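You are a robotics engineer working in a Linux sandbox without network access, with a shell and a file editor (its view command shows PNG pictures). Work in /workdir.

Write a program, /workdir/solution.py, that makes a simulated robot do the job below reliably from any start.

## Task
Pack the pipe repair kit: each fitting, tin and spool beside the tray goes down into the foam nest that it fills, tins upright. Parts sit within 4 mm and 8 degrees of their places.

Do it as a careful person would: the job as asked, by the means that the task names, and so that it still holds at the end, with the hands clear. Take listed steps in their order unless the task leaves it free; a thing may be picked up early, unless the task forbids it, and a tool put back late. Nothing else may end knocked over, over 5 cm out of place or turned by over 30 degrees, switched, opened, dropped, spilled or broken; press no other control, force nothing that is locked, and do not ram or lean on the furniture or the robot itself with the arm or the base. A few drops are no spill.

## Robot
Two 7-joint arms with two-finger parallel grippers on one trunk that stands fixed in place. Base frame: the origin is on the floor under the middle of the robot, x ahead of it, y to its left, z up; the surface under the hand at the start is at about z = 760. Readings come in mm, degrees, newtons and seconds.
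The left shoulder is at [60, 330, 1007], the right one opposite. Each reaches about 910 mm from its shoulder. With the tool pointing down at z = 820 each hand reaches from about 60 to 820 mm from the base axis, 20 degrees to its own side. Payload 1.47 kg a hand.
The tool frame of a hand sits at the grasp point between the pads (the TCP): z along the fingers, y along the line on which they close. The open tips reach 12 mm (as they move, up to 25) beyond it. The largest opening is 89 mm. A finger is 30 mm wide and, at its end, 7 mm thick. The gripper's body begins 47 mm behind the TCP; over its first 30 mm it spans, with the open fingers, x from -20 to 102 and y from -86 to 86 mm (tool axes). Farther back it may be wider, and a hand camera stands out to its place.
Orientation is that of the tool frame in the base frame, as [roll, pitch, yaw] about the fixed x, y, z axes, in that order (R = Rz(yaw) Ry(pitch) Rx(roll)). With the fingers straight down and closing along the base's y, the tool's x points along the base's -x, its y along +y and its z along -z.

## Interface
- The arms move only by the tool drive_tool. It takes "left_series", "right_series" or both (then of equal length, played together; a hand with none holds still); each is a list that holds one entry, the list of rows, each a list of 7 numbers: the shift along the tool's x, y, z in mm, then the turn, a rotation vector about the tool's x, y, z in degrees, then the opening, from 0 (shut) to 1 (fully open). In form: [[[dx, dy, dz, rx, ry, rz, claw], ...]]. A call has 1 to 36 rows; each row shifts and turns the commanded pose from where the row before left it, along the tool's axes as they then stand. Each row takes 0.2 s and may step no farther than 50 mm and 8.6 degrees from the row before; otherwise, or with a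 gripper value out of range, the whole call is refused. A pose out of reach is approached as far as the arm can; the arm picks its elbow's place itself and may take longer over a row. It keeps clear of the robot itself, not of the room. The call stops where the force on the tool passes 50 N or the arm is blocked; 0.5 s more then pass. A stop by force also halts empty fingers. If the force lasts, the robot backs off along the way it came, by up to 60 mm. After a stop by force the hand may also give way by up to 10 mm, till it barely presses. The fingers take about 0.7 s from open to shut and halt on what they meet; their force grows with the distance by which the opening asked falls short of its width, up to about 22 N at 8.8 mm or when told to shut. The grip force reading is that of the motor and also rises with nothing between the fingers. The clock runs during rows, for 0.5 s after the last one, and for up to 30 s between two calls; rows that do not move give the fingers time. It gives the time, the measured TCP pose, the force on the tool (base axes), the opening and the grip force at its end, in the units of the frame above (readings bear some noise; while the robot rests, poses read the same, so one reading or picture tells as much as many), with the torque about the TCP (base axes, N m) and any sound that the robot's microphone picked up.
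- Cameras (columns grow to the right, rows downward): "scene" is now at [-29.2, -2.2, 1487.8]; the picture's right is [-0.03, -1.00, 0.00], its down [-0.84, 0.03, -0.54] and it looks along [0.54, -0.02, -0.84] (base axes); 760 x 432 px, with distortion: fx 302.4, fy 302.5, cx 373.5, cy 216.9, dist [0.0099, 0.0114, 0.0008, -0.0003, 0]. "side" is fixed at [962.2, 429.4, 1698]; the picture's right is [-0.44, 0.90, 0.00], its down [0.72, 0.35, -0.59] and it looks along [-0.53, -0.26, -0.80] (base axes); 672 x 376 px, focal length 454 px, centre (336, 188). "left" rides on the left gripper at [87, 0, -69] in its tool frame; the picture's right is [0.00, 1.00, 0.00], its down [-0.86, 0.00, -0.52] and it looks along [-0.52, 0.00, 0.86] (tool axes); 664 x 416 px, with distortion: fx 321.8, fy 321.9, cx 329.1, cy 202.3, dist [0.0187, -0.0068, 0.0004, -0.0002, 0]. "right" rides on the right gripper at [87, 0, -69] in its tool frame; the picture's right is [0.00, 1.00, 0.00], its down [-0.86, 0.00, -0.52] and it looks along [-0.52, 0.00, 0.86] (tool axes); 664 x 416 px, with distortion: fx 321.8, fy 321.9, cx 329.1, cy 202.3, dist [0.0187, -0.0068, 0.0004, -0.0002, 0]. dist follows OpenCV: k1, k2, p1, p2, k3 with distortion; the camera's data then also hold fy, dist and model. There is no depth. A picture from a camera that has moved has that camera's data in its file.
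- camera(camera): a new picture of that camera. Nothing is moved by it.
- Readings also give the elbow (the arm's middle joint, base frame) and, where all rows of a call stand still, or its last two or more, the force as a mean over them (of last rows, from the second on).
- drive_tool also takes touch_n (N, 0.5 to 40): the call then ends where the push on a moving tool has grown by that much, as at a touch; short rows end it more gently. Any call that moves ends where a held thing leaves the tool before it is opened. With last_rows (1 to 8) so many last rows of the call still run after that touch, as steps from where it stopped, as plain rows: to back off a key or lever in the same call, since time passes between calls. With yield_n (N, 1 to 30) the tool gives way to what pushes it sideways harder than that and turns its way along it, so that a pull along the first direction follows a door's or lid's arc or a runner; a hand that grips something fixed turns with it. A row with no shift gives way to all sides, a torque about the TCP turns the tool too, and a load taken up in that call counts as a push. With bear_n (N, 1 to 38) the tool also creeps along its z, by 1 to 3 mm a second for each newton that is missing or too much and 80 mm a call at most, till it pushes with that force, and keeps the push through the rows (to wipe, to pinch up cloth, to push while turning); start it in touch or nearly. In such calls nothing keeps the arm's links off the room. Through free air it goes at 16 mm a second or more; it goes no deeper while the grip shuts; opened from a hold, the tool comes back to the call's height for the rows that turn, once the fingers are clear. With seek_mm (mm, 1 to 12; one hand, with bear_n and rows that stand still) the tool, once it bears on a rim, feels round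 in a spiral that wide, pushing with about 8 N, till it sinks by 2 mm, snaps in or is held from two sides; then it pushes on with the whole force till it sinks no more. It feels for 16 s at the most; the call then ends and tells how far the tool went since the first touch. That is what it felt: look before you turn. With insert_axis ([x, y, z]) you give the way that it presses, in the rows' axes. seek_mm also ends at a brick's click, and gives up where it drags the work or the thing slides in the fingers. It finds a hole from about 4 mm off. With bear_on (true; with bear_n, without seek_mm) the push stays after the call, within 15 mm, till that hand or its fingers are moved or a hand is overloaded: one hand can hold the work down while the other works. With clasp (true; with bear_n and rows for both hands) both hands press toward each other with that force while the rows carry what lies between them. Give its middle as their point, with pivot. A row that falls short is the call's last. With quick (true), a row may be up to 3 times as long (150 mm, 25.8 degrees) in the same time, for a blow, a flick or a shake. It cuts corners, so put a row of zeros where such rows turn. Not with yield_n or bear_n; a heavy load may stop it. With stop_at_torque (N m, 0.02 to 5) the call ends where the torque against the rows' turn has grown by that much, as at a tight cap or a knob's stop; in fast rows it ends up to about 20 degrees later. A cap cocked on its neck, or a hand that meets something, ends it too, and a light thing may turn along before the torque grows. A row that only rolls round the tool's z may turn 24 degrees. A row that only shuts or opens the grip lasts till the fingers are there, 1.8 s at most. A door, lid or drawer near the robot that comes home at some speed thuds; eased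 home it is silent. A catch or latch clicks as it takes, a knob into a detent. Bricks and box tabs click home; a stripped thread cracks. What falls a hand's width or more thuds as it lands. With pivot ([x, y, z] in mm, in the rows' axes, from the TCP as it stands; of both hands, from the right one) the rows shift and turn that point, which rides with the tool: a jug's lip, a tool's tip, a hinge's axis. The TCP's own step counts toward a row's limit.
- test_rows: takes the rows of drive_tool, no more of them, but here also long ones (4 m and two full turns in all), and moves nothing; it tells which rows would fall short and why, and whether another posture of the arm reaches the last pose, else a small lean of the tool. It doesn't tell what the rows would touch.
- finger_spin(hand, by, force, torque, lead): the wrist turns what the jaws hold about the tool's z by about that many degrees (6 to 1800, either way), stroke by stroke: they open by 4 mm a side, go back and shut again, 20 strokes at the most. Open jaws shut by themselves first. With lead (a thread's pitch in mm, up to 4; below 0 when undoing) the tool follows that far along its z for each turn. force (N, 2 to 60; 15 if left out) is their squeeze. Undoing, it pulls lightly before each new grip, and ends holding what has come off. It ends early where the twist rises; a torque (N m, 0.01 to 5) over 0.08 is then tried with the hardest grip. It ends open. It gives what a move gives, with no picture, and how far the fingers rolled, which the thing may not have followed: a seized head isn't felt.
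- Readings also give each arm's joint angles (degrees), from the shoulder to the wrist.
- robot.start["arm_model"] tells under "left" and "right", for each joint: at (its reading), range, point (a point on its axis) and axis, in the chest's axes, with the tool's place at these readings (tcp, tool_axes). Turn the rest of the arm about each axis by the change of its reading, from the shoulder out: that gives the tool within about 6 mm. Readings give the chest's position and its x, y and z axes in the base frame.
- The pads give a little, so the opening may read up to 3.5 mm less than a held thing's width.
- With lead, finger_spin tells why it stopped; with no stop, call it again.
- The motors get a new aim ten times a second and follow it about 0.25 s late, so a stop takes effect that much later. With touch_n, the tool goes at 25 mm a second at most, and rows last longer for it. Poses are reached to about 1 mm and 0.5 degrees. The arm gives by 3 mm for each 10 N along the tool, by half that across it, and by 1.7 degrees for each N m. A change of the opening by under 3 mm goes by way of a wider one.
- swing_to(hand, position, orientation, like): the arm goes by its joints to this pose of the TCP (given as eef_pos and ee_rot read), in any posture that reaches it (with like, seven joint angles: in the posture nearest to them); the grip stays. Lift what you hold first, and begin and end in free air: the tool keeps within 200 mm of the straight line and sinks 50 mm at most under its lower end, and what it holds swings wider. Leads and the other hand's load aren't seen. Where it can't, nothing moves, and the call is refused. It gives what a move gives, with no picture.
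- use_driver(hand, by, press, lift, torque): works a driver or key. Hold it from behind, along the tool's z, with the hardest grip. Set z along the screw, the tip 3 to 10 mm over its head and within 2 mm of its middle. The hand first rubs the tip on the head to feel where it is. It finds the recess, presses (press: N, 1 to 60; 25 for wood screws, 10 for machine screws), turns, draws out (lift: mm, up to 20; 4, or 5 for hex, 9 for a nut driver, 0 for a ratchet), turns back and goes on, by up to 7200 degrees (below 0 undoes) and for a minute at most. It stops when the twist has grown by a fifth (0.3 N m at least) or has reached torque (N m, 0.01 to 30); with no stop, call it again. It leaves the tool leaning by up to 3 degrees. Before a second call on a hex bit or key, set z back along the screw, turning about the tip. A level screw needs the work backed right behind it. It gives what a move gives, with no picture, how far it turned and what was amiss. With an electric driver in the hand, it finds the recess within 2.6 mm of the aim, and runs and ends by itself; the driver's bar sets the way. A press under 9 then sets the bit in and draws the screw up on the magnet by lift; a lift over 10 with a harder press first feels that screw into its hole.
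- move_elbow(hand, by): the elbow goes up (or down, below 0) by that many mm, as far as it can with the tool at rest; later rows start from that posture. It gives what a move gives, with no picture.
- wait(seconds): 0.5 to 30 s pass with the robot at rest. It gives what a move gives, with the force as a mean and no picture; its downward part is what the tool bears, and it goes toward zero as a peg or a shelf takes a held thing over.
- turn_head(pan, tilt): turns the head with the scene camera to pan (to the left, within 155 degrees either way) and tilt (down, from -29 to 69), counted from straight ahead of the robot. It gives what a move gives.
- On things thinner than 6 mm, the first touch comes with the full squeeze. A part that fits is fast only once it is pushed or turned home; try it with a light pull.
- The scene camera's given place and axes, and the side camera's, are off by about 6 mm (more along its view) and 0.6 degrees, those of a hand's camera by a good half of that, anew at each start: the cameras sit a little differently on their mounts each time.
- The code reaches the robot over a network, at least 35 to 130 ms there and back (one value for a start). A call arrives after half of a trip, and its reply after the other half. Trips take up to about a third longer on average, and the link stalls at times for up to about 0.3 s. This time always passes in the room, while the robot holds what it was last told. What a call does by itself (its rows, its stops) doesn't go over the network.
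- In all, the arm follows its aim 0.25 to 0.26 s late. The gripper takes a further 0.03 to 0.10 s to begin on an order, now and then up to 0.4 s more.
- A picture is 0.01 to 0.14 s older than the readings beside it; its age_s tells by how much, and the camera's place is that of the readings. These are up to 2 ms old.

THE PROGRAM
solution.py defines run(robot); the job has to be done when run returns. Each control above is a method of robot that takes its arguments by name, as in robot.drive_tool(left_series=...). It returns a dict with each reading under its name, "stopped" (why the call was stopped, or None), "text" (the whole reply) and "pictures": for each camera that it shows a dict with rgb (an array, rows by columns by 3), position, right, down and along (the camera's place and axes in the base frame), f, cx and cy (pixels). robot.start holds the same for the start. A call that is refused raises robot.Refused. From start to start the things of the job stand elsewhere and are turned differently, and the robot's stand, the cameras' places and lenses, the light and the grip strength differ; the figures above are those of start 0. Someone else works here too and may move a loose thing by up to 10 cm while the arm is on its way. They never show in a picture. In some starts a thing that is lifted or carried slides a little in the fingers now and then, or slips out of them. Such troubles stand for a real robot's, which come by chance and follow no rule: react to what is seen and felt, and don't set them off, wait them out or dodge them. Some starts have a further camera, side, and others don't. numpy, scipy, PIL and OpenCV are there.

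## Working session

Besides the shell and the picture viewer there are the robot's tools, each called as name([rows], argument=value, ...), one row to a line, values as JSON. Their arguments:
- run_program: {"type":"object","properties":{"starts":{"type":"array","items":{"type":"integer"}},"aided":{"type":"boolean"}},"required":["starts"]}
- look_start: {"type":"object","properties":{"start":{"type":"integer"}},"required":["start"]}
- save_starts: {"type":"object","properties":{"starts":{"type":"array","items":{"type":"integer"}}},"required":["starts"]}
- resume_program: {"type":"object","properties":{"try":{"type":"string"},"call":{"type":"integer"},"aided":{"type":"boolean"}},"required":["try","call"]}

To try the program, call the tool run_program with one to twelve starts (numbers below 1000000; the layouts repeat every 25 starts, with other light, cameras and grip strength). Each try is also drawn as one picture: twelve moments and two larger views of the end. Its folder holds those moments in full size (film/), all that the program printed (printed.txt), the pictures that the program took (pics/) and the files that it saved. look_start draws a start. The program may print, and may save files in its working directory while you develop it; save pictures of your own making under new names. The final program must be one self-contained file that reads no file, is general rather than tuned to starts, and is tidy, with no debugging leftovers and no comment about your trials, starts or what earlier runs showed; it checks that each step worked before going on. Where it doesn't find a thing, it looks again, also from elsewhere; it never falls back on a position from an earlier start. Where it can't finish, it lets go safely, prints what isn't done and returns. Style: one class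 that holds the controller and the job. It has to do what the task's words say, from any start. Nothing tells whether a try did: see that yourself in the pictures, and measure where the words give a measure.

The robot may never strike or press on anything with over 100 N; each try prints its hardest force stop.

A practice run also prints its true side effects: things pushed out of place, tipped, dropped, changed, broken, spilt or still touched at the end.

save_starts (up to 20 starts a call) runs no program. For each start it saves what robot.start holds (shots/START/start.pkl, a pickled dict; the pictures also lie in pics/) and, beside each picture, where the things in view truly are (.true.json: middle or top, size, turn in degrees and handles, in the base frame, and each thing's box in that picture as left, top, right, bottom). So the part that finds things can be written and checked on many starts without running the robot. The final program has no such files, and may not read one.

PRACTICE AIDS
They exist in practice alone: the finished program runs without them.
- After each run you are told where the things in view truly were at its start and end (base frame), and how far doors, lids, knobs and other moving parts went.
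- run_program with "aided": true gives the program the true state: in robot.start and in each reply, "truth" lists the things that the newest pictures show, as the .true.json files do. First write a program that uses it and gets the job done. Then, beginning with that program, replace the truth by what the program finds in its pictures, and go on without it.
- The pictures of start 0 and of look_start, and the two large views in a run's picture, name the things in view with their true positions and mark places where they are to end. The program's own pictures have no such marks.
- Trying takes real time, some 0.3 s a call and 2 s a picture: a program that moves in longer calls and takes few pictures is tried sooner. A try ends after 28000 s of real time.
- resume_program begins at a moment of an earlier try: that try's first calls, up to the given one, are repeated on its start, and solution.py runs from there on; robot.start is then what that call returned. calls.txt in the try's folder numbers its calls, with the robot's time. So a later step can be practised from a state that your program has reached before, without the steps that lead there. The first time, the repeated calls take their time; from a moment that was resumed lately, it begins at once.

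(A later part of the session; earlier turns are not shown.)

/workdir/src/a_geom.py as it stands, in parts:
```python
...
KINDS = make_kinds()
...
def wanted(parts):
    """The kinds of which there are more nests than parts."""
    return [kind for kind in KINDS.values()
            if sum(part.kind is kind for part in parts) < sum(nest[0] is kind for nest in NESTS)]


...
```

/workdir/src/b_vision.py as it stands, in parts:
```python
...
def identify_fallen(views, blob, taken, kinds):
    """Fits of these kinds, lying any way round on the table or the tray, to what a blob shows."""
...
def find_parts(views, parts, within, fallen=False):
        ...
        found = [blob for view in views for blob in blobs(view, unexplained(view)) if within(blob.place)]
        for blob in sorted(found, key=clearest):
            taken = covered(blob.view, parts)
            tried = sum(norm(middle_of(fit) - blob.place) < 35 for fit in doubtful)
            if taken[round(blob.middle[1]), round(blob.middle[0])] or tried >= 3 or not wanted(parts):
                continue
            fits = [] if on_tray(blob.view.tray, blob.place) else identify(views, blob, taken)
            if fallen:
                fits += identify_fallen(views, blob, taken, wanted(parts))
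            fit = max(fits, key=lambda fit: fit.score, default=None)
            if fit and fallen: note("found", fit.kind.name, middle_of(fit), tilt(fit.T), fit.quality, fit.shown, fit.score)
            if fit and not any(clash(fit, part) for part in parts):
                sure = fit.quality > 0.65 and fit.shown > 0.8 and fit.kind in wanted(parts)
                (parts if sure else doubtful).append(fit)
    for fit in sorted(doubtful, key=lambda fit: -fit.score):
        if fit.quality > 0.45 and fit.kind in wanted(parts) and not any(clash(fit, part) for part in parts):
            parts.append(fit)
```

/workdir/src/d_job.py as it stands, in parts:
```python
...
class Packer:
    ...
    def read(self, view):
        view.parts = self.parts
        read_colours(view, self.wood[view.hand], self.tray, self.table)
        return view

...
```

```bash
cd /workdir && cat src/d_job.py
```

```text
# ------------------------------------------------------------------ the job


class Trouble(Exception):
    """A step did not work; the hand has to let go and look again."""


class Packer:
    def __init__(self, robot):
        self.robot, self.reading = robot, robot.start
        self.claw = {hand: 1.0 for hand in HANDS}
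        self.aim = {hand: self.tool(hand) for hand in HANDS}
        self.mount, self.wood = {}, {}
        self.tray = self.table = None
        self.parts = []
        self.parked = set()
        self.tries = {name: 6 + 2 * sum(kind.name == name for kind, _ in NESTS) for name in KINDS}
        self.failed = []                    # the tool poses of the grips that came to nothing

    # ---- moving

    def tool(self, hand):
        return pose(self.reading[hand + "_eef_pos"], *self.reading[hand + "_ee_rot"][::-1])

    def opening(self, hand):
        return self.reading[hand + "_width"]

    def drive(self, hand, steps, **limits):
        """Plays the steps and keeps track of the commanded pose; gives the reason if they were cut short."""
        rows = [[*map(float, step), self.claw[hand]] for step in steps]
        for first in range(0, len(rows), 36):
            self.reading = self.robot.drive_tool(**{hand + "_series": [rows[first:first + 36]]}, **limits)
            if self.reading["stopped"]:
                break
        tool, stopped = self.tool(hand), self.reading["stopped"]
        aims = list(accumulate(map(twist, steps), np.matmul, initial=self.aim[hand]))
        aim = aims[-1]
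        if stopped:
            aim = min(aims, key=lambda aim: norm(aim - tool))
            aim = raised(aim, (tool - aim)[2, 3])
        tracked = norm((aim - tool)[:3, 3]) < 6 and "bear_n" not in limits and "measured" not in (stopped or "")
        self.aim[hand] = aim if tracked else tool
        return stopped

    def steps(self, hand, goals, stride):
        poses = (self.aim[hand], *goals)
        return [step for start, goal in zip(poses, poses[1:]) for step in path(hand, start, goal, stride) + [np.zeros(6)]]

    def move(self, hand, *goals, stride=45.0):
        """Goes through the poses in free air."""
        stopped = self.drive(hand, self.steps(hand, goals, stride))
        if stopped:
            raise Trouble(stopped)

    def feel(self, hand, *goals, stride=5.0, force=4.0):
        """Goes slowly through the poses; tells whether something stopped the hand on the way."""
        return bool(self.drive(hand, self.steps(hand, goals, stride)[:-1], touch_n=force))

    def grip(self, hand, opening):
        self.claw[hand] = min(opening / FULL_OPENING, 1.0)
        self.drive(hand, [np.zeros(6)])

    def rise(self, hand, height=SWING_HEIGHT):
        below = height - self.aim[hand][2, 3]
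        if below > 8:
            self.drive(hand, self.steps(hand, [raised(self.aim[hand], below)], 45))

    def swing(self, hand, goal):
        """Takes the hand to a pose high over the table, with the elbow up; tells whether it got there."""
        self.rise(hand)
        side = SIDE[hand]
        like = [-side * azimuth(hand, goal[:3, 3]), 0, 0, 115, 0, 65, side * wrist_turn(hand, goal)]
        angles = Rotation.from_matrix(goal[:3, :3]).as_euler("xyz", degrees=True)
        try:
            self.reading = self.robot.swing_to(hand=hand, position=goal[:3, 3].tolist(),
                                               orientation=angles.tolist(), like=like)
            self.aim[hand] = self.tool(hand) if self.reading["stopped"] else goal
        except self.robot.Refused:
            self.drive(hand, self.steps(hand, [goal], 45))
        return norm(untwist(inv(goal) @ self.tool(hand))) < 8

    def park(self, hand):
        if hand not in self.parked:
            self.swing(hand, tool_pose((300, 520 * SIDE[hand], 1000), 100 * SIDE[hand]))
            self.parked.add(hand)

    def use(self, hand):
        """Clears the table for this hand."""
        self.park(OTHER[hand])
        self.parked.discard(hand)

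    # ---- seeing

    def picture(self, hand):
        self.reading = {**self.reading, **self.robot.camera(camera=hand)}
        view = make_view(self.reading["pictures"][hand], self.mount.get(hand, np.eye(4)))
        view.hand = hand
        return add_hand(view, self.tool(hand), self.opening(hand))

    def read(self, view):
        view.parts = self.parts
        read_colours(view, self.wood[view.hand], self.tray, self.table)
        return view

    def look(self, hand):
        return self.read(self.picture(hand))

    def find_tray(self):
        self.tray = locate_tray([make_view(picture) for picture in self.robot.start["pictures"].values()])
        for pan in (0, 35, -35):
            if self.tray is None:
                for hand in HANDS:
                    self.park(hand)
                self.reading = self.robot.turn_head(pan=pan, tilt=55)
                self.tray = locate_tray([make_view(self.robot.camera(camera="scene")["pictures"]["scene"])])
        return self.tray is not None

    def tour(self, hand, ahead=0):
        """Pictures of the tray from several sides and of this hand's half of the table."""
        side, middle = SIDE[hand], self.tray[:3, 3] + (ahead, 0, 0)
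        stops = [(middle, -90 * side, 30, 340), (middle, 0, 0, 260), (middle, 0, 30, 350)]
        stops += [((middle[0], side * y, TABLE), 90 * side, 30, 350)
                  for y in np.linspace(180, np.clip(side * middle[1] + 450, 400, 520), 3)]
        return self.pictures(hand, [viewpoint(*stop) for stop in stops])

    def pictures(self, hand, stops):
        self.use(hand)
        self.rise(hand)
        self.grip(hand, 0)
        views = []
        for stop in stops:
            self.swing(hand, stop)
            views.append(self.picture(hand))
        return views

    def survey(self):
        """Calibrates both cameras on the tray, then maps the table and the parts."""
        views = []
        for hand in HANDS:
            tour = self.tour(hand)
            rough = locate_tray(tour)
            self.tray, self.mount[hand], _ = calibrate(tour, self.tray if rough is None else rough)
            self.wood[hand] = wood_colour(tour, self.tray)
            views += tour
        self.table = table_outline(views, self.wood, self.tray)
        find_parts([self.read(view) for view in views], self.parts, lambda point: shoulder_distance(point) < 735)

    def tray_in(self, views, tray):
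        """The tray's pose near the given one as the views show it, and whether they show it clearly."""
        hidden = [view.finger_mask | grown(covered(view, self.parts), 4) for view in views]

        def measure(T, reach):
            return [tray_edges(view, T, mask, reach) for view, mask in zip(views, hidden)]

        tray = align(measure, tray, tray, (3, 3, 0.3, 0.05, 0.05, 0.5), (10, 6, 3, 2))
        note("tray", untwist(inv(self.tray) @ tray)[[0, 1, 5]], support(measure(tray, 3)))
        return tray, support(measure(tray, 3)) > 0.4

    def follow_tray(self, views):
        """Keeps up with a tray that has been moved, and with the parts in it."""
        tray, clear = self.tray_in(views, self.tray)
        if not clear:
            rough = locate_tray(views, [part.nest for part in self.parts])
            if rough is not None:
                tray, clear = self.tray_in(views, self.tray_in(views, rough)[0])
        if clear:
            tray = pose((*tray[:2, 3], TABLE), heading(tray[:, 0]))
            for part in self.parts:
                if part.nest is not None:
                    part.T = tray @ inv(self.tray) @ part.T
            self.tray = tray

    def forget(self, part):
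        self.parts[:] = [other for other in self.parts if other is not part]

    def update(self, views):
        """Brings the map in line with the views: drops what they don't show and looks for what is missing."""
        self.follow_tray(views)
        views = [self.read(view) for view in views]
        for part in list(self.parts):
            fit = fit_part(views, part.kind, part.T, RESTING if part.nest is None else NESTED)
            if fit.shown > 0.9:
                part.T = settled(part.kind, fit.T)
                if (fit.quality if part.nest is None else fit.support) < 0.42:
                    note("forget", part.kind.name, middle_of(part), fit.quality, fit.support, fit.shown)
                    self.forget(part)
        find_parts(views, self.parts, lambda point: shoulder_distance(point) < 735)
        find_parts(views, self.parts, lambda point: shoulder_distance(point) < 860, fallen=True)
        for part in self.parts:
            part.nest = nest_of(self.tray, part.kind, part.T)
        note("MAP", len(self.parts), sum(p.nest is not None for p in self.parts), str([k.name for k in wanted(self.parts)]))

    def search(self, hand, point, distance=300):
        """Looks at a place from several sides."""
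        stops = [viewpoint((*point[:2], TABLE), azimuth(hand, point) + turn, lean, distance)
                 for turn, lean in ((80, 10), (0, 10), (-80, 10), (0, 35), (40, 30), (-40, 30))]
        stops = [stop for stop in stops if in_reach(hand, stop)][:3]
        if stops:
            self.update(self.pictures(hand, stops))

    def sweep(self, ahead):
        """Looks over the whole table again if a part is missing."""
        for hand in self.hands():
            if wanted(self.parts):
                self.update(self.tour(hand, ahead))

    # ---- planning

    def hands(self):
        """The hand at work first."""
        return sorted(HANDS, key=lambda hand: hand in self.parked)

    def stances(self, hand, part, places, hold, in_nest=False):
        """For a part that lies in any of the places: (cost, place, tool pose) of the hold where it is clear."""
        opening, room = (hold.width + 7, 0.5) if in_nest else (hold.approach, 2.0)
        tools = [(place, place @ hold.tool) for place in places]
        tools = [(place, tool) for place, tool in tools if lean_of(tool) < (15 if in_nest else 76) and abs(tool[2, 1]) < 0.5
                 and in_reach(hand, tool) and in_reach(hand, raised(tool, 60))]
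        if not tools:
            return []
        near = [apply(other.T, other.kind.shape.cloud) for other in self.parts
                if other is not part and norm(middle_of(other) - places[0][:3, 3]) < (190 if lean_of(tools[0][1]) < 30 else 330)]
        near = np.concatenate(near + [apply(raised(self.tray, -1000 * in_nest), TRAY_SHAPE.cloud)])
        found = []
        for place, tool in tools:
            corners = np.concatenate([hand_corners(tool, opening), hand_corners(tool, hold.width)])
            if in_nest or (corners[:, 2] - FOAM_TOP * on_tray(self.tray, corners)).min() > TABLE + 1.5:
                gap = hand_gap(tool, opening, near)
                if gap > room:
                    failures = sum(norm(untwist(inv(tool) @ other)) < 25 for other in self.failed)
                    cost = 1.5 * max(room + 7 - gap, 0) + abs(wrist_turn(hand, tool)) / 200 + 8 * abs(tool[2, 1])
                    found.append((cost + 3 * failures, place, tool))
        return found

    def plan(self, hand, part, targets, choices):
        """The cheapest way for the hand to take the part, with one of the holds, to one of the (nest, pose) targets."""
        plans, now = [], wrist_turn(hand, self.tool(hand))
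        sources = twins(part.kind, part.T)
        for hold in choices:
            picks = self.stances(hand, part, sources, hold) if targets else []
            for nest, target in targets if picks else []:
                puts = self.stances(hand, part, twins(part.kind, target), hold, nest is not None)
                for (pick_cost, source, pick), (put_cost, place, put) in product(picks, puts):
                    turn = wrist_turn(hand, pick)
                    cost = (hold.cost + pick_cost + put_cost + abs(turn - now) / 60
                            + abs(wrist_turn(hand, put) - turn) / 40 + norm(put[:2, 3] - pick[:2, 3]) / 200)
                    plans.append(Record(cost=cost, hand=hand, part=part, hold=hold, source=source, place=place, nest=nest))
            if len({id(plan.hold) for plan in plans}) >= 4:
                break
        return min(plans, key=lambda plan: plan.cost, default=None)

    def free_nests(self, part):
        """The empty nests of the part's kind that no other part lies on."""
        nests = [(k, self.tray @ T) for k, (kind, T) in enumerate(NESTS) if kind is part.kind]
        return [(k, T) for k, T in nests if not any(
            clash(Record(kind=part.kind, T=raised(T, lift)), other)
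            for other in self.parts if other is not part for lift in (0, 20))]

    def free_spots(self, part, hands):
        """A few clear places on the table that these hands reach, nearest to the part first."""
        spots = []
        for spot in sorted(level_grid(20.0, TABLE).reshape(-1, 3), key=lambda spot: norm(spot - middle_of(part))):
            if (len(spots) < 6 and all(250 < norm((spot - SHOULDER[hand])[:2]) < 670 for hand in hands)
                    and cv2.pointPolygonTest(np.float32(self.table), spot[:2], True) > part.kind.radius + 25
                    and not on_tray(self.tray, spot, part.kind.radius + 5)
                    and all(norm(other - spot) > 70 for other in spots)
                    and all(norm((middle_of(other) - spot)[:2]) > part.kind.radius + other.kind.radius + 15
                            for other in self.parts if other is not part)):
                spots.append(spot)
        return spots

    def direct_plan(self, parts):
        for hand in self.hands():
            plans = [plan for part in parts for plan in [self.plan(hand, part, self.free_nests(part), holds(part.kind))] if plan]
            if plans:
                return min(plans, key=lambda plan: plan.cost + plan.part.kind.height / 4)
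        return None

    def relay_plan(self, part):
        """A way to set the part down upright where it can be gripped better, else to lay it on its side first."""
        kind = part.kind
        choices = holds(kind) + holds(kind, range(-180, 180, 10), (0, 5), (12, 8, 4, -1))
        rests = [[pose()]]
        if tilt(part.T) > 110:
            rests.append([pose(yaw=yaw, pitch=90) for yaw in (0, 90, 180, 270)])
        for turned, both, hand in product(rests, (True, False), self.hands()):
            if both or tilt(part.T) > 1 or part.T[2, 3] > TABLE + 1:
                targets = [(None, laid(kind, pose(spot) @ T @ pose(-kind.shape.centre), TABLE))
                           for spot in self.free_spots(part, HANDS if both else [hand]) for T in turned]
                plan = self.plan(hand, part, targets, choices)
                if plan:
                    return plan
        return None

    def next_plan(self):
        """Fallen parts are dealt with first, then the low ones, then the tall ones."""
        loose = [part for part in self.parts if part.nest is None and self.tries[part.kind.name] > 0]
        ranks = [0 if tilt(part.T) > 1 or part.T[2, 3] > TABLE + 1 else 1 + (part.kind.height > 40) for part in loose]
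        for rank in range(3):
            group = [part for part, its in zip(loose, ranks) if its == rank]
            plan = self.direct_plan(group)
            for part in group:
                if plan is None and (rank == 0 or self.free_nests(part)):
                    plan = self.relay_plan(part)
            if plan:
                return plan
        return None

    # ---- handling

    def holding(self, plan):
        return plan.held is not None and abs(self.opening(plan.hand) - plan.width) < 6

    def pick(self, plan):
        """Grips the part and notes its pose in the tool frame."""
        hand, part, hold = plan.hand, plan.part, plan.hold
        kind, T = part.kind, plan.source
        self.use(hand)
        if not self.swing(hand, raised(T @ hold.tool, SWING_HEIGHT - (T @ hold.tool)[2, 3])):
            raise Trouble(f"the arm does not get over the {kind.name}")
        if lean_of(T @ hold.tool) < 10:
            fit = fit_part([self.look(hand)], kind, T, reaches=(8, 5, 3, 2))
            note("look", fit, T)
            if fit.quality < 0.4:
                raise Trouble(f"the {kind.name} is not where it was seen")
            part.T = plan.source = T = fit.T
        goal = T @ hold.tool
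        self.claw[hand] = hold.approach / FULL_OPENING
        self.move(hand, raised(goal, TABLE + TALLEST + 8 - hand_corners(goal, hold.approach)[:, 2].min()))
        if self.feel(hand, goal) and (self.tool(hand) - goal)[2, 3] > 3:
            raise Trouble(f"the fingers met something beside the {kind.name}")
        self.grip(hand, 0)
        plan.width = self.opening(hand)
        if not -6 < plan.width - hold.width < 10:
            raise Trouble(f"the fingers did not close on the {kind.name}")
        view = self.look(hand)
        centred = view.tool @ inv(hold.tool)
        centred = raised(centred, (T - centred)[2, 3])
        fit = fit_held(view, kind, centred, RESTING, pose(apply(centred, kind.shape.centre), tool_yaw(view.tool)), (3, 0, 0))
        note("grip", fit, centred, fit.match, plan.width)
        if fit.match < 0.2 or norm(middle_of(fit) - apply(centred, kind.shape.centre)) > 8:
            raise Trouble(f"the {kind.name} does not sit well in the fingers")
        part.T, plan.held = fit.T, inv(view.tool) @ fit.T

    def carry(self, plan):
        """Takes the part to just over its place, passing just over everything on the way."""
        hand, part = plan.hand, plan.part
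        start, goal = self.aim[hand], plan.place @ inv(plan.held)
        if max(lean_of(start), lean_of(goal)) > 25:
            self.move(hand, raised(start, max(SWING_HEIGHT + 20 - start[2, 3], 0)))
            if not self.swing(hand, raised(goal, SWING_HEIGHT + 20 - goal[2, 3])):
                raise Trouble(f"the {part.kind.name} did not get over its place")
        else:
            way, top = goal[:2, 3] - start[:2, 3], TABLE + FOAM_TOP
            for other in self.parts:
                offset = middle_of(other)[:2] - start[:2, 3]
                aside = norm(offset - way * np.clip(offset @ way / (way @ way + 1), 0, 1))
                if other is not part and aside < other.kind.radius + max(part.kind.radius, plan.width / 2 + 20) + 15:
                    top = max(top, highest(other.kind, other.T))
            lifted = [raised(tool, top + 18 - lowest(part.kind, tool @ plan.held)) for tool in (start, goal)]
            self.move(hand, *lifted, stride=30)
        self.feel(hand, raised(goal, 10 if plan.nest is None else NEST_DEPTH + 9))

    def sight(self, plan):
        """From one picture: how the part now sits in the fingers, and where its nest is; None if that isn't seen."""
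        part = plan.part
        if not self.holding(plan):
            raise Trouble(f"the {part.kind.name} has slipped out")
        view = self.look(plan.hand)
        part.T = view.tool @ plan.held
        part.T = fit_held(view, part.kind, part.T, (3, 0.5, 4, 0.5, 3, 1), view.tool @ pose((0, 0, 15)), (0, 0, 3.5)).T
        plan.held = inv(view.tool) @ part.T
        if plan.nest is None:
            return plan.place
        tray, clear = self.tray_in([view], self.tray)
        return tray @ inv(self.tray) @ plan.place if clear else None

    def lower(self, plan, place):
        """Brings the part down, feeling round for its nest with a light push; tells whether it went in."""
        hand, goal = plan.hand, place @ inv(plan.held)
        if plan.nest is None:
            self.feel(hand, raised(goal, 6), raised(goal, -4), stride=3.0)
            return True

        def height():
            return (self.tool(hand) - goal)[2, 3]

        # A low part is home when the fingertips meet the foam; it drops the rest of the way.
        home = max(0, TABLE + FOAM_TOP - hand_corners(goal, plan.width)[:, 2].min())
        if home > NEST_DEPTH - 3.5:
            raise Trouble(f"the {plan.part.kind.name} has slid too far into the fingers")
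        entered = (home + NEST_DEPTH) / 2
        self.feel(hand, raised(goal, NEST_DEPTH + 4), raised(goal, -3), stride=3.0)
        note("down", (self.tool(hand) - goal)[:3, 3], home)
        for radius in (1.0, 2.0, 3.0):
            rim = height()
            if rim < entered or not self.holding(plan):
                break
            self.drive(hand, loop(radius), bear_n=3, yield_n=3)
            note("loop", radius, (self.tool(hand) - goal)[:3, 3])
            if height() < rim - 2:
                break
        if home + 2 < height() < NEST_DEPTH - 2.5:
            self.feel(hand, raised(self.aim[hand], -3 - height()), stride=3.0, force=8)
            note("push", (self.tool(hand) - goal)[:3, 3])
        return height() < entered

    def put(self, plan):
        """Lowers the part into its nest or onto the table, and lets go."""
        hand, part = plan.hand, plan.part
        for _ in range(4):
            place = self.sight(plan)
            if place is None:
                before = self.tray
                self.rise(hand, SWING_HEIGHT + 80)
                part.T = self.tool(hand) @ plan.held
                self.follow_tray([self.picture(hand)])
                plan.place = self.tray @ inv(before) @ plan.place
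                self.carry(plan)
                place = self.sight(plan)
                place = plan.place if place is None else place
            if self.lower(plan, place):
                self.grip(hand, plan.width + (14 if plan.nest is None else 7))
                part.T, part.nest, plan.held = place, plan.nest, None
                return
            self.move(hand, raised(self.aim[hand], 9))
        raise Trouble(f"the {part.kind.name} does not go down")

    def verify(self, plan):
        hand, part = plan.hand, plan.part
        self.rise(hand)
        if lean_of(self.tool(hand)) > 15:
            self.search(hand, middle_of(part))
            return
        view = self.picture(hand)
        if plan.nest is not None:
            self.follow_tray([view])
        fit = fit_part([self.read(view)], part.kind, part.T, RESTING if plan.nest is None else NESTED)
        note("seated", fit, part.T, fit.support)
        T = settled(part.kind, fit.T)
        if fit.support < 0.5 or nest_of(self.tray, part.kind, T) != plan.nest:
            raise Trouble(f"the {part.kind.name} is not seen in its place")
        part.T = T

    def put_back(self, plan):
        """Sets a part that is still in the fingers down where it was picked up."""
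        plan.place, plan.nest = plan.source, None
        try:
            self.carry(plan)
            self.put(plan)
        except Trouble as trouble:
            print(trouble)
            self.feel(plan.hand, raised(self.aim[plan.hand], TABLE - self.aim[plan.hand][2, 3]))

    def handle(self, plan):
        """Takes one part to its target; if a step fails, lets go safely and looks again."""
        hand, part = plan.hand, plan.part
        note("PLAN", hand, part.kind.name, plan.nest, middle_of(part), tilt(part.T), lean_of(plan.source @ plan.hold.tool), lean_of(plan.place @ plan.hold.tool), self.reading["clock"])
        self.tries[part.kind.name] -= 1
        plan.held = None
        try:
            self.pick(plan)
            self.carry(plan)
            self.put(plan)
            self.verify(plan)
        except Trouble as trouble:
            print(trouble)
            self.failed += [plan.source @ plan.hold.tool, plan.place @ plan.hold.tool]
            if self.holding(plan):
                self.put_back(plan)
            spot = self.tool(hand)[:3, 3]
            if plan.held is not None:
                self.forget(part)
                back = plan.source[:3, 3] - spot
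                spot = spot + back * min(1, 50 / norm(back))
            self.grip(hand, max(plan.hold.approach, self.opening(hand)))
            self.search(hand, spot)
            self.sweep(0)

    def left_over(self):
        filled = [part.nest for part in self.parts]
        return [kind.name for k, (kind, _) in enumerate(NESTS) if k not in filled]

    def run(self):
        if self.find_tray():
            self.survey()
            note("MAP", len(self.parts), [p.quality for p in self.parts])
            for ahead in (60, -60, 120):
                self.sweep(ahead)
                while plan := self.next_plan():
                    self.handle(plan)
                self.search(self.hands()[0], self.tray[:3, 3], 360)
                if not self.left_over():
                    break
        for hand in HANDS:
            self.park(hand)
        left = self.left_over()
        print("not packed: " + ", ".join(left) if left else "all parts are in their nests")


def run(robot):
    Packer(robot).run()
```

```bash
cd /workdir && cat src/z_dev.py src/x_exp.py mkstate.py dev.py build.sh t11.py; ls runs
```

```text
# ---- development recorder
import pickle, time, traceback
LOG = []; NOTES = []
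def note(tag, *items, frame=None):
    out = []
    items = list(items)
    if items and hasattr(items[0], 'quality') and len(items) > 1 and np.shape(items[1]) == (4, 4):
        fit, T = items[:2]
        F = pose(apply(T, fit.kind.shape.centre)) if frame is None else frame
        items[:2] = ['q%.2f s%.2f' % (fit.quality, fit.shown), untwist(inv(F) @ fit.T @ inv(T) @ F)]
        LOG.append(('fit', tag, fit.kind.name, fit.T, T))
    for x in items:
        out.append('[' + ' '.join('%.1f' % v for v in x) + ']' if isinstance(x, (np.ndarray, list)) else '%.2f' % x if isinstance(x, float) else str(x))
    NOTES.append('%3d %s ' % (CALLS[0], tag) + ' '.join(out))
    open('notes.txt', 'a').write(NOTES[-1] + '\n')
CALLS = [0]
class Spy:
    def __init__(s, robot): s._r = robot; s.start = robot.start; s.Refused = robot.Refused; s.last = robot.start
    def __getattr__(s, name):
        def call(**kw):
            CALLS[0] += 1
            try: r = getattr(s._r, name)(**kw)
            except s.Refused as e:
                note('REFUSED', name, str(e)[:200]); raise
            if name == 'camera':
                c = kw['camera']; p = dict(r['pictures'][c]); p['rgb'] = cv2.imencode('.png', p['rgb'])[1]
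                k = s.packer
                LOG.append(('pic', CALLS[0], c, p, {a: b for a, b in {**k.reading, **r}.items() if a not in ('pictures', 'arm_model')}, r.get('truth'),
                            dict(tray=k.tray, table=k.table, mount=dict(k.mount), wood=dict(k.wood), parts=[(q.kind.name, q.T, q.nest) for q in k.parts])))
            else:
                LOG.append(('call', CALLS[0], name, kw, {a: b for a, b in r.items() if a != 'pictures'}))
                if r['stopped'] and 'as much as was asked' not in r['stopped']: note('STOP', r['stopped'][:200])
            return r
        return call
_print = print
def print(*a):
    note('SAY', *a); _print(*a)
def run(robot):
    spy = Spy(robot); spy.packer = k = Packer(spy)
    try: k.run()
    except Exception: _print(traceback.format_exc()[-1500:])
    pickle.dump(LOG, open('log.pkl', 'wb'))

def restore(robot):
    spy = Spy(robot); spy.packer = k = Packer(spy)
    st, fits, hand, l = pickle.load(open('/workdir/state.pkl', 'rb'))
    k.tray, k.table, k.mount, k.wood = st['tray'], st['table'], st['mount'], st['wood']
    k.parts = [Record(kind=KINDS[n], T=T, nest=q) for n, T, q in st['parts']]
    k.reading = l; k.claw = {h: 0.0 for h in HANDS}
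    return k, fits, hand
def run(robot):
  try:
    k, fits, hand = restore(robot)
    name, T = fits['held']; kind = KINDS[name]
    part = min((p for p in k.parts if p.kind is kind), key=lambda p: p.T[0, 3]); part.T = T
    held = inv(k.tool(hand)) @ T
    nest = 1; place0 = k.tray @ NESTS[nest][1]
    place0[:3, :3] = pose(yaw=heading(T[:, 0]))[:3, :3]
    plan = Record(hand=hand, part=part, nest=nest, place=place0)
    F = lambda: (k.reading[hand + '_ft_force'], k.reading.get(hand + '_mean force', [0]), np.array(k.reading[hand + '_moment']) * 1000)
    def spiral(n, R, turns):
        t = np.arange(n + 1) / n; p = np.column_stack([R * np.sqrt(t) * np.cos(2 * np.pi * turns * np.sqrt(t)), R * np.sqrt(t) * np.sin(2 * np.pi * turns * np.sqrt(t))])
        return [np.array([*d, 0, 0, 0, 0]) for d in np.diff(p, axis=0)]
    held, place = k.sight(plan, held); goal = place @ inv(held)
    E = lambda: (k.tool(hand) - goal)[:3, 3]
    for off in ((2.5, 0), (0, 2.5), (-2.5, 0), (0, -2.5)):
        g = pose((*off, 0)) @ goal
        k.move(hand, raised(g, 18)); t0 = k.reading['clock']
        k.feel(hand, raised(g, 8), stride=2.0, force=3); note('touch', list(off), E(), *F(), k.reading['clock'] - t0)
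        if E()[2] > 12:
            k.drive(hand, [np.zeros(6)] * 4, bear_n=8, bear_on=True); note('bear', E(), *F(), k.reading['clock'] - t0)
            k.reading = k.robot.wait(seconds=0.5); note('wait', E(), *F())
        k.move(hand, raised(k.tool(hand), 21 - E()[2]))
    for off, kw in (((2, 0), dict(bear_n=2)), ((0, 2), dict(bear_n=3)), ((-2, 0), dict(bear_n=3, yield_n=3)), ((0, -2), dict(bear_n=2, yield_n=2)), ((2, 2), dict(bear_n=4))):
        held, place = k.sight(plan, held); goal = place @ inv(held)
        g = pose((*off, 0)) @ goal
        k.move(hand, raised(g, 17)); t0 = k.reading['clock']; e0 = E()
        k.drive(hand, spiral(24, 2.5, 2), **kw); note('spiral', list(off), kw, e0, E(), untwist(inv(goal) @ k.tool(hand))[3:], *F(), k.reading['clock'] - t0, k.reading['stopped'])
        k.move(hand, raised(k.tool(hand), 21 - E()[2]))
        k.move(hand, raised(goal, 21))
    k.sight(plan, held)
  except Exception: _print(traceback.format_exc()[-1500:])
  pickle.dump(LOG, open('log.pkl', 'wb'))
from dev import *
D,L=load(sys.argv[1]);d=D[int(sys.argv[2])]
if sys.argv[1]=='008': recal(D)
pickle.dump((d.st,{t:(k.name,T) for t,(k,T,T0) in d.fits.items()},d.hand,d.l),open('/workdir/state.pkl','wb'))
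import sys,time,pickle,glob,os
exec(open('/workdir/src/a_geom.py').read()+open('/workdir/src/b_vision.py').read()+open('/workdir/src/c_arm.py').read())
def note(*a,**k): pass
from lib0 import truth,st
from mont import mont
np.set_printoptions(suppress=True,precision=2,linewidth=160)
NM={'cement tin':'cement tin','primer tin':'primer tin','slip coupling':'coupling','thread tape spool':'spool','slip cross':'cross','slip tee':'tee','red-handled valve':'valve','slip elbow':'elbow','brass hex plug':'plug','pipe end cap':'cap'}
def mkview(h,p,l,mount=np.eye(4)):
    v=add_hand(make_view(p,mount),pose(l[h+'_eef_pos'],*l[h+'_ee_rot'][::-1]),l[h+'_width']);v.rgb=p['rgb'];v.hand=h
    return v
def true_parts(s):
    out=[]
    for t in truth(s%25):
        k=KINDS[NM[t['name']]];T=pose(yaw=t['yaw']);c=apply(T,k.shape.centre)
        out.append((k,pose((t['centre'][0]-c[0],t['centre'][1]-c[1],TABLE),t['yaw'])))
    return out
def draw(v,things,scale=1):
    im=np.ascontiguousarray(v.rgb[:,:,::-1])
    if scale!=1: im=cv2.resize(im,None,fx=scale,fy=scale,interpolation=cv2.INTER_CUBIC)
    for k,T in things:
        pts,n,o=outline(k.shape,T,v.T[:3,3])
        for a,b in zip((project(v,pts)+.5)*scale-.5,o): cv2.circle(im,tuple(np.round(a).astype(int)),0,(0,255,0) if b else (255,0,255),-1)
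    return im
def crop(v,im,c,half,scale=1):
    u=np.round((project(v,c)+.5)*scale).astype(int);h=int(half*scale)
    return cv2.getRectSubPix(im,(2*h,2*h),(float(u[0]),float(u[1])))
SURVEYS=sorted(glob.glob('/workdir/runs/00[67]_start*'))
def survey(r):
    L=pickle.load(open(r+'/log.pkl','rb'));V={}
    c=r+'/cal.pkl'
    if not os.path.exists(c):
        C={}
        for h in HANDS:
            vs=[mkview(*x) for x in L if x[0]==h];C[h]=calibrate(vs,locate_tray(vs))
        pickle.dump(C,open(c,'wb'))
    C=pickle.load(open(c,'rb'))
    return int(r.split('start')[1]),C['left'][0],{h:[mkview(*x,C[h][1]) for x in L if x[0]==h] for h in HANDS}
def load(r):
    """pictures of a full run: call number -> view; and the fits noted after each"""
    if not r.startswith('/'): r=sorted(glob.glob('/workdir/runs/%s*'%r))[0]
    L=pickle.load(open(r+'/log.pkl','rb'));D={};last=None
    for e in L:
        if e[0]=='pic': last=D[e[1]]=Record(n=e[1],hand=e[2],p=e[3],l=e[4],truth=e[5],st=e[6],fits={})
        elif e[0]=='fit' and last: last.fits[e[1]]=(KINDS[e[2]],e[3],e[4])
    return D,L
def view_of(d):
    p=dict(d.p,rgb=cv2.imdecode(d.p['rgb'],1));s=d.st
    v=mkview(d.hand,p,d.l,s['mount'].get(d.hand,np.eye(4)))
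    v.parts=[Record(kind=KINDS[n],T=T,nest=k) for n,T,k in s['parts']]
    if s['table'] is not None: read_colours(v,s['wood'][d.hand],s['tray'],s['table'])
    return v
def draw_edges(v,im,e,scale=1):
    if e is None: return im
    for a,g in zip((project(v,e.points)+.5)*scale-.5,agreement(e)): cv2.circle(im,tuple(np.round(a).astype(int)),1,(0,255,0) if g>.3 else (0,0,255),-1)
    return im
def recal(D):
    """recalibrate an old run with the present code"""
    ns=sorted(D);M={}
    for h in HANDS:
        vs=[mkview(h,dict(D[n].p,rgb=cv2.imdecode(D[n].p['rgb'],1)),D[n].l) for n in ns if D[n].hand==h][:6]
        tray,M[h],_=calibrate(vs,locate_tray(vs))
    for d in D.values(): d.st=dict(d.st,mount=M,tray=tray)
    return M,tray
#!/bin/bash
cd /workdir; cat src/a_geom.py src/b_vision.py src/c_arm.py src/d_job.py src/z_dev.py > solution.py; python -c "import solution"
from dev import *
D,L=load(sys.argv[1]);ims=[];half=int(sys.argv[3]);sc=int(sys.argv[4])
for n in map(int,sys.argv[5:]):
    d=D[n];v=view_of(d)
    v.rgb=np.uint8(255*(v.rgb/255.)**.6)
    for tag,(k,T,T0) in d.fits.items():
        c=v.tool[:3,3]+v.tool[:3,2]*15 if tag in('held','loose','grip') else apply(T,k.shape.centre)
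        im=crop(v,draw_edges(v,draw(v,[],sc),part_edges(v,k,T,3),sc),c,half,sc)
        cv2.putText(im,'%d %s'%(n,tag),(5,15),0,.6,(255,0,255),2);ims.append(im)
mont(ims,'v/a.png',int(sys.argv[2]),1)
003_start0
004_start0
005_start0
006_start1
006_start2
006_start4
007_start10
007_start13
007_start16
007_start19
007_start23
007_start7
008_start0
009_start0
010_start1
010_start3
```

```bash
cd /workdir && python - <<'E'
import re
p='src/a_geom.py';s=open(p).read()
s=s.replace('''    """The kinds of which there are more nests than parts."""
    return [kind for kind in KINDS.values()
''','''    """The names of the kinds of which there are more nests than parts."""
    return [name for name, kind in KINDS.items()
''')
open(p,'w').write(s)
p='src/b_vision.py';s=open(p).read()
s=s.replace("fit.kind in wanted(parts)","fit.kind.name in wanted(parts)")
s=s.replace("identify_fallen(views, blob, taken, wanted(parts))","identify_fallen(views, blob, taken, [KINDS[name] for name in wanted(parts)])")
open(p,'w').write(s)
p='src/d_job.py';s=open(p).read()
s=s.replace("str([k.name for k in wanted(self.parts)])","str(wanted(self.parts))")
open(p,'w').write(s)
E
./build.sh; cat runs/010_start3/notes.txt | tail -30; cat lib0.py | head -30
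```

```text
 52 loose q0.86 s0.98 [0.3 0.1 -0.4 -0.1 0.9 0.0] 0.87
 52 tray [0.0 -0.1 0.0] 0.84
 53 down [0.3 -0.3 4.8]
 56 seated q0.88 s0.82 [0.4 -0.4 -0.6 0.4 -0.5 0.0] 0.95
 56 tray [-0.1 0.1 0.0] 0.88
 56 PLAN right cap 2 [259.0 31.0 773.1] 91.60
 58 look q0.95 s1.00 [0.1 -0.1 0.0 0.0 0.0 -0.2]
 62 grip q0.79 s0.93 [0.6 0.3 0.0 0.0 0.0 11.6] 27.10
 65 held q0.50 s0.92 [-0.3 -0.1 -0.2 -0.0 -0.1 -0.0] 0.59
 65 loose q0.53 s0.92 [-0.7 -0.2 -0.0 0.0 -2.0 -0.0] 0.63
 65 tray [-0.1 -0.1 0.0] 0.90
 66 down [0.2 0.9 14.2]
 67 loop 1.00 [0.5 0.7 7.2]
 68 push [0.5 0.6 7.3]
 71 seated q0.95 s0.79 [0.4 0.9 1.6 0.9 2.6 -0.0] 0.98
 71 tray [-0.3 0.3 0.0] 0.90
 71 PLAN right cap 0 [294.2 117.9 773.1] 112.30
 73 look q0.96 s1.00 [-0.3 0.2 0.0 0.0 -0.0 -0.1]
 77 grip q0.81 s0.93 [-0.1 0.7 0.0 -0.0 0.0 -4.6] 27.20
 80 held q0.60 s0.93 [0.0 -0.2 0.1 -0.0 -0.0 -0.0] 0.56
 80 loose q0.62 s0.93 [-0.1 -0.2 0.5 0.0 -3.5 -0.0] 0.58
 80 tray [-0.7 0.5 0.0] 0.91
 81 down [0.3 0.6 3.8]
 84 seated q0.97 s0.78 [-0.2 -0.2 1.4 -1.0 2.8 -0.0] 0.97
 84 tray [-0.3 0.6 0.0] 0.87
 84 PLAN right plug 6 [277.1 271.9 775.5] 130.70
 86 look q0.94 s1.00 [0.9 -1.2 -0.0 -0.0 0.0 0.4]
 90 grip q0.95 s0.76 [-0.4 -0.5 -0.0 -0.0 -0.0 -0.1] 25.20
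 91 STOP stopped in row 7 (right hand): the held thing left the tool; the commanded pose is now the measured one
 91 SAY stopped in row 7 (right hand): the held thing left the tool; the commanded pose is now the measured one
import pickle,cv2,numpy as np,json,glob
def proj(p,P):
    P=np.asarray(P,float)-np.asarray(p['position'])
    x=P@np.asarray(p['right']);y=P@np.asarray(p['down']);z=P@np.asarray(p['along'])
    x=x/z;y=y/z
    d=p.get('dist')
    if d is not None:
        r2=x*x+y*y;k=1+d[0]*r2+d[1]*r2*r2+d[4]*r2**3
        x,y=x*k+2*d[2]*x*y+d[3]*(r2+2*x*x),y*k+d[2]*(r2+2*y*y)+2*d[3]*x*y
    return np.stack([p['f']*x+p['cx'],p.get('fy',p['f'])*y+p['cy']],-1)
def ortho(p,z,x0,x1,y0,y1,s=1.):
    xs=np.arange(x1,x0,-s);ys=np.arange(y1,y0,-s)
    X,Y=np.meshgrid(xs,ys,indexing='ij')
    uv=proj(p,np.stack([X,Y,np.full_like(X,z)],-1)).astype(np.float32)
    return cv2.remap(p['rgb'],uv[...,0],uv[...,1],cv2.INTER_CUBIC)
def st(s): return pickle.load(open(f'shots/{s}/start.pkl','rb'))
def truth(s):
    th={}
    for f in sorted(glob.glob(f'shots/{s}/pics/*.true.json')):
        for t in json.load(open(f))['things']:
            th[(t['name'],tuple(t['centre']))]=t
    return list(th.values())
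```

run_program(starts=[3,5], aided=true)

```text
start 3: the program ran to its end; ended at 536 s after 310 calls; force stops 0; side effects: none; picture: runs/011_start3/film.png
truly, at the start (base frame, mm): cement tin middle [461.0, -419.0, 796.0], turned -44.0 degrees; primer tin middle [579.0, 435.0, 792.0], turned -93.0 degrees; slip coupling middle [271.0, 416.0, 787.0], turned 151.0 degrees; slip coupling middle [396.0, -305.0, 787.0], turned -125.0 degrees; slip coupling middle [573.0, -191.0, 787.0], turned -47.0 degrees; thread tape spool middle [465.0, 459.0, 771.0], turned -59.0 degrees; thread tape spool middle [293.0, -381.0, 771.0], turned 51.0 degrees; slip cross middle [596.0, -292.0, 777.0], turned -154.0 degrees; slip tee middle [404.0, 363.0, 777.0], turned 177.0 degrees; slip tee middle [277.0, -147.0, 777.0], turned 98.0 degrees; red-handled valve middle [476.0, -243.0, 790.0], turned 124.0 degrees; slip elbow middle [587.0, 331.0, 777.0], turned -119.0 degrees; slip elbow middle [281.0, 343.0, 777.0], turned 5.0 degrees; brass hex plug middle [278.0, 271.0, 775.0], turned -61.0 degrees; brass hex plug middle [654.0, 448.0, 775.0], turned -111.0 degrees; pipe end cap middle [294.0, 118.0, 773.0], turned 36.0 degrees
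truly, at the end (base frame, mm): cement tin middle [562.0, 233.0, 804.0], turned 13.0 degrees; primer tin middle [562.0, 165.0, 800.0], turned -128.0 degrees; slip coupling middle [561.0, 108.0, 795.0], turned 96.0 degrees; slip coupling middle [562.0, 51.0, 795.0], turned -91.0 degrees; slip coupling middle [560.0, -5.0, 795.0], turned -34.0 degrees; thread tape spool middle [560.0, -85.0, 779.0], turned -124.0 degrees; thread tape spool middle [481.0, -86.0, 779.0], turned 94.0 degrees; slip cross middle [478.0, 223.0, 785.0], turned -90.0 degrees; slip tee middle [479.0, 23.0, 785.0], turned -90.0 degrees; slip tee middle [480.0, 123.0, 785.0], turned 90.0 degrees; red-handled valve middle [387.0, 212.0, 798.0], turned 90.0 degrees; slip elbow middle [383.0, 120.0, 785.0], turned -90.0 degrees; slip elbow middle [385.0, 39.0, 785.0], turned 0.0 degrees; brass hex plug middle [371.0, -27.0, 783.0], turned -91.0 degrees; brass hex plug middle [424.0, -30.0, 783.0], turned -147.0 degrees; pipe end cap middle [392.0, -111.0, 781.0], turned 17.0 degrees
stopped in row 12 (right hand): the held thing left the tool; the commanded pose is now the measured one
all parts are in their nests

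start 5: the program ran to its end; ended at 565 s after 317 calls; force stops 0; side effects: none; picture: runs/011_start5/film.png
truly, at the start (base frame, mm): cement tin middle [516.0, -257.0, 796.0], turned -162.0 degrees; primer tin middle [560.0, 430.0, 792.0], turned 178.0 degrees; slip coupling middle [664.0, 167.0, 787.0], turned -53.0 degrees; slip coupling middle [620.0, -183.0, 787.0], turned 83.0 degrees; slip coupling middle [509.0, -333.0, 787.0], turned -179.0 degrees; thread tape spool middle [569.0, 530.0, 771.0], turned 161.0 degrees; thread tape spool middle [392.0, -370.0, 771.0], turned 151.0 degrees; slip cross middle [503.0, -153.0, 777.0], turned -73.0 degrees; slip tee middle [388.0, 461.0, 777.0], turned 127.0 degrees; slip tee middle [271.0, -21.0, 777.0], turned -124.0 degrees; red-handled valve middle [291.0, -294.0, 790.0], turned 57.0 degrees; slip elbow middle [277.0, 535.0, 777.0], turned 61.0 degrees; slip elbow middle [263.0, 282.0, 777.0], turned -177.0 degrees; brass hex plug middle [492.0, 433.0, 775.0], turned -73.0 degrees; brass hex plug middle [649.0, 392.0, 775.0], turned 129.0 degrees; pipe end cap middle [279.0, 464.0, 773.0], turned -30.0 degrees
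truly, at the end (base frame, mm): cement tin middle [562.0, 282.0, 804.0], turned -131.0 degrees; primer tin middle [562.0, 217.0, 800.0], turned 148.0 degrees; slip coupling middle [561.0, 156.0, 795.0], turned -57.0 degrees; slip coupling middle [561.0, 44.0, 795.0], turned 109.0 degrees; slip coupling middle [562.0, 101.0, 795.0], turned -170.0 degrees; thread tape spool middle [560.0, -35.0, 779.0], turned 96.0 degrees; thread tape spool middle [482.0, -35.0, 779.0], turned -156.0 degrees; slip cross middle [478.0, 272.0, 785.0], turned -90.0 degrees; slip tee middle [479.0, 171.0, 785.0], turned 90.0 degrees; slip tee middle [477.0, 72.0, 785.0], turned -90.0 degrees; red-handled valve middle [386.0, 263.0, 798.0], turned 90.0 degrees; slip elbow middle [384.0, 88.0, 785.0], turned -1.0 degrees; slip elbow middle [384.0, 170.0, 785.0], turned -89.0 degrees; brass hex plug middle [371.0, 23.0, 783.0], turned -149.0 degrees; brass hex plug middle [423.0, 20.0, 783.0], turned 91.0 degrees; pipe end cap middle [368.0, -22.0, 781.0], turned -115.0 degrees
the fingers did not close on the tee
all parts are in their nests
```

```bash
cd /workdir; grep -n -E "SAY|STOP|MAP|found|forget|REFUSED|PLAN|loop|push" runs/011_start3/notes.txt | cut -c1-170; echo; grep -n -E "SAY|STOP|MAP|found|forget|REFUSED|PLAN|loop|push" runs/011_start5/notes.txt | cut -c1-170
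```

```text
1: 30 MAP 18 [0.8 0.9 0.9 0.9 0.7 0.8 0.9 0.9 0.9 0.8 0.9 0.9 0.8 0.9 0.9 0.8 0.9 0.9]
2: 30 PLAN right cap 1 [288.2 -44.2 773.1] 0.00 0.00 0.04 39.20
13: 43 PLAN right spool 4 [293.3 -381.3 771.3] 0.00 0.00 0.00 69.30
24: 56 PLAN right cap 0 [259.0 31.0 773.1] 0.00 0.00 0.00 93.30
35: 69 PLAN right plug 6 [277.1 272.0 775.5] 0.00 0.00 0.00 114.50
46: 82 PLAN right cap 2 [294.2 118.0 773.1] 0.00 0.00 0.00 136.00
55: 93 loop 1.00 [0.5 0.5 7.4]
56: 94 push [0.3 0.6 3.2]
59: 97 PLAN right tee 9 [276.4 -147.3 776.7] 0.00 0.00 0.00 161.60
70:110 PLAN right elbow 8 [280.6 343.7 776.7] 0.01 0.01 0.00 183.70
81:123 PLAN right cross 11 [596.4 -291.4 776.7] 0.00 0.00 0.00 206.30
92:136 PLAN left spool 3 [464.5 459.1 771.3] 0.00 0.00 0.00 233.10
103:150 PLAN left plug 5 [654.3 448.7 775.5] 0.00 0.00 0.00 259.60
112:161 loop 1.00 [-0.3 -0.4 14.7]
113:162 loop 2.00 [0.9 0.1 1.0]
116:165 PLAN left elbow 7 [587.4 331.0 776.7] 0.00 0.00 0.00 288.60
127:178 PLAN left tee 10 [403.9 363.4 776.7] 0.00 0.00 0.00 309.40
136:189 loop 1.00 [0.1 -0.2 6.1]
139:192 PLAN left coupling 13 [271.0 416.9 787.0] 0.00 0.00 0.00 335.50
150:205 PLAN left primer tin 16 [579.4 435.4 792.4] 0.00 0.00 0.00 357.90
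161:218 PLAN left valve 12 [476.2 -243.4 790.1] 0.01 0.01 0.00 379.60
162:219 REFUSED swing_to it found no way there; nothing moved
173:232 PLAN right coupling 15 [573.3 -191.0 787.0] 0.00 0.00 0.00 405.70
184:246 PLAN right coupling 14 [396.1 -304.3 787.0] 0.00 0.00 0.00 428.20
195:259 PLAN right cement tin None [461.9 -417.9 796.7] 0.00 0.00 0.00 451.40
200:266 STOP stopped in row 12 (right hand): the held thing left the tool; the commanded pose is now the measured one
201:266 SAY stopped in row 12 (right hand): the held thing left the tool; the commanded pose is now the measured one
203:275 MAP 18 17 []
204:275 PLAN right cement tin None [455.3 -352.4 796.7] 0.00 0.00 0.00 476.90
212:288 PLAN left cement tin 17 [400.3 -239.5 796.7] 0.00 0.00 0.00 496.40
224:309 MAP 18 18 []
225:310 SAY all parts are in their nests

1: 30 MAP 18 [0.8 0.8 0.8 0.8 0.8 0.8 0.9 0.8 0.8 0.8 0.8 0.9 0.7 0.7 0.8 0.8 0.8 0.9]
2: 30 PLAN right cap 2 [303.8 -213.2 773.1] 0.00 0.00 0.05 40.70
11: 41 push [-0.6 0.3 6.6]
14: 44 PLAN right spool 4 [392.6 -371.0 771.3] 0.00 0.00 0.00 73.30
25: 57 PLAN right cap 0 [368.4 -244.1 773.1] 0.00 0.00 0.00 97.60
36: 70 PLAN right tee 10 [271.4 -21.2 776.7] 0.00 0.00 0.00 120.40
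38: 75 SAY the fingers did not close on the tee
40: 84 forget tee [269.0 -22.1 776.7] -0.29 0.07 2.72
41: 84 MAP 18 3 []
42: 84 PLAN right elbow 7 [263.2 280.1 776.7] 0.00 0.00 0.00 142.30
53: 97 PLAN right tee 10 [293.5 43.9 776.7] 0.00 0.00 0.00 164.70
64:110 PLAN left spool 3 [569.5 528.6 771.3] 0.00 0.00 0.00 185.80
73:122 loop 1.00 [0.2 1.1 5.2]
76:125 PLAN left cap 1 [279.6 463.6 773.1] 0.00 0.00 0.00 220.60
87:138 PLAN left plug 5 [649.1 391.4 775.5] 0.00 0.00 0.00 244.90
98:151 PLAN left plug 6 [491.5 431.6 775.5] 0.00 0.00 0.00 268.40
109:164 PLAN left tee 9 [387.8 459.8 776.7] 0.00 0.00 0.00 293.50
120:177 PLAN left elbow 8 [277.1 534.4 776.7] 0.00 0.00 0.00 316.70
131:190 PLAN left cross None [503.1 -152.9 776.7] 0.00 10.00 10.00 339.80
139:203 PLAN left cross 11 [500.3 -140.5 776.7] 0.00 0.00 0.00 362.30
150:216 PLAN left coupling 13 [664.1 166.2 787.0] 0.01 0.01 0.00 389.30
161:229 PLAN left primer tin 16 [560.3 429.2 792.4] 0.00 0.00 0.00 408.70
172:242 PLAN left valve 12 [291.3 -294.3 790.1] 0.00 0.00 0.00 430.20
183:255 PLAN right coupling 15 [620.4 -182.7 787.0] 0.01 0.01 0.00 455.10
194:269 PLAN right coupling 14 [509.5 -333.6 787.0] 0.00 0.00 0.00 479.70
205:282 PLAN right cement tin None [516.1 -256.4 796.7] 0.01 0.01 0.00 503.90
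213:295 PLAN left cement tin 17 [459.4 -198.7 796.7] 0.00 0.00 0.00 523.30
225:316 MAP 18 18 []
226:317 SAY all parts are in their nests
```

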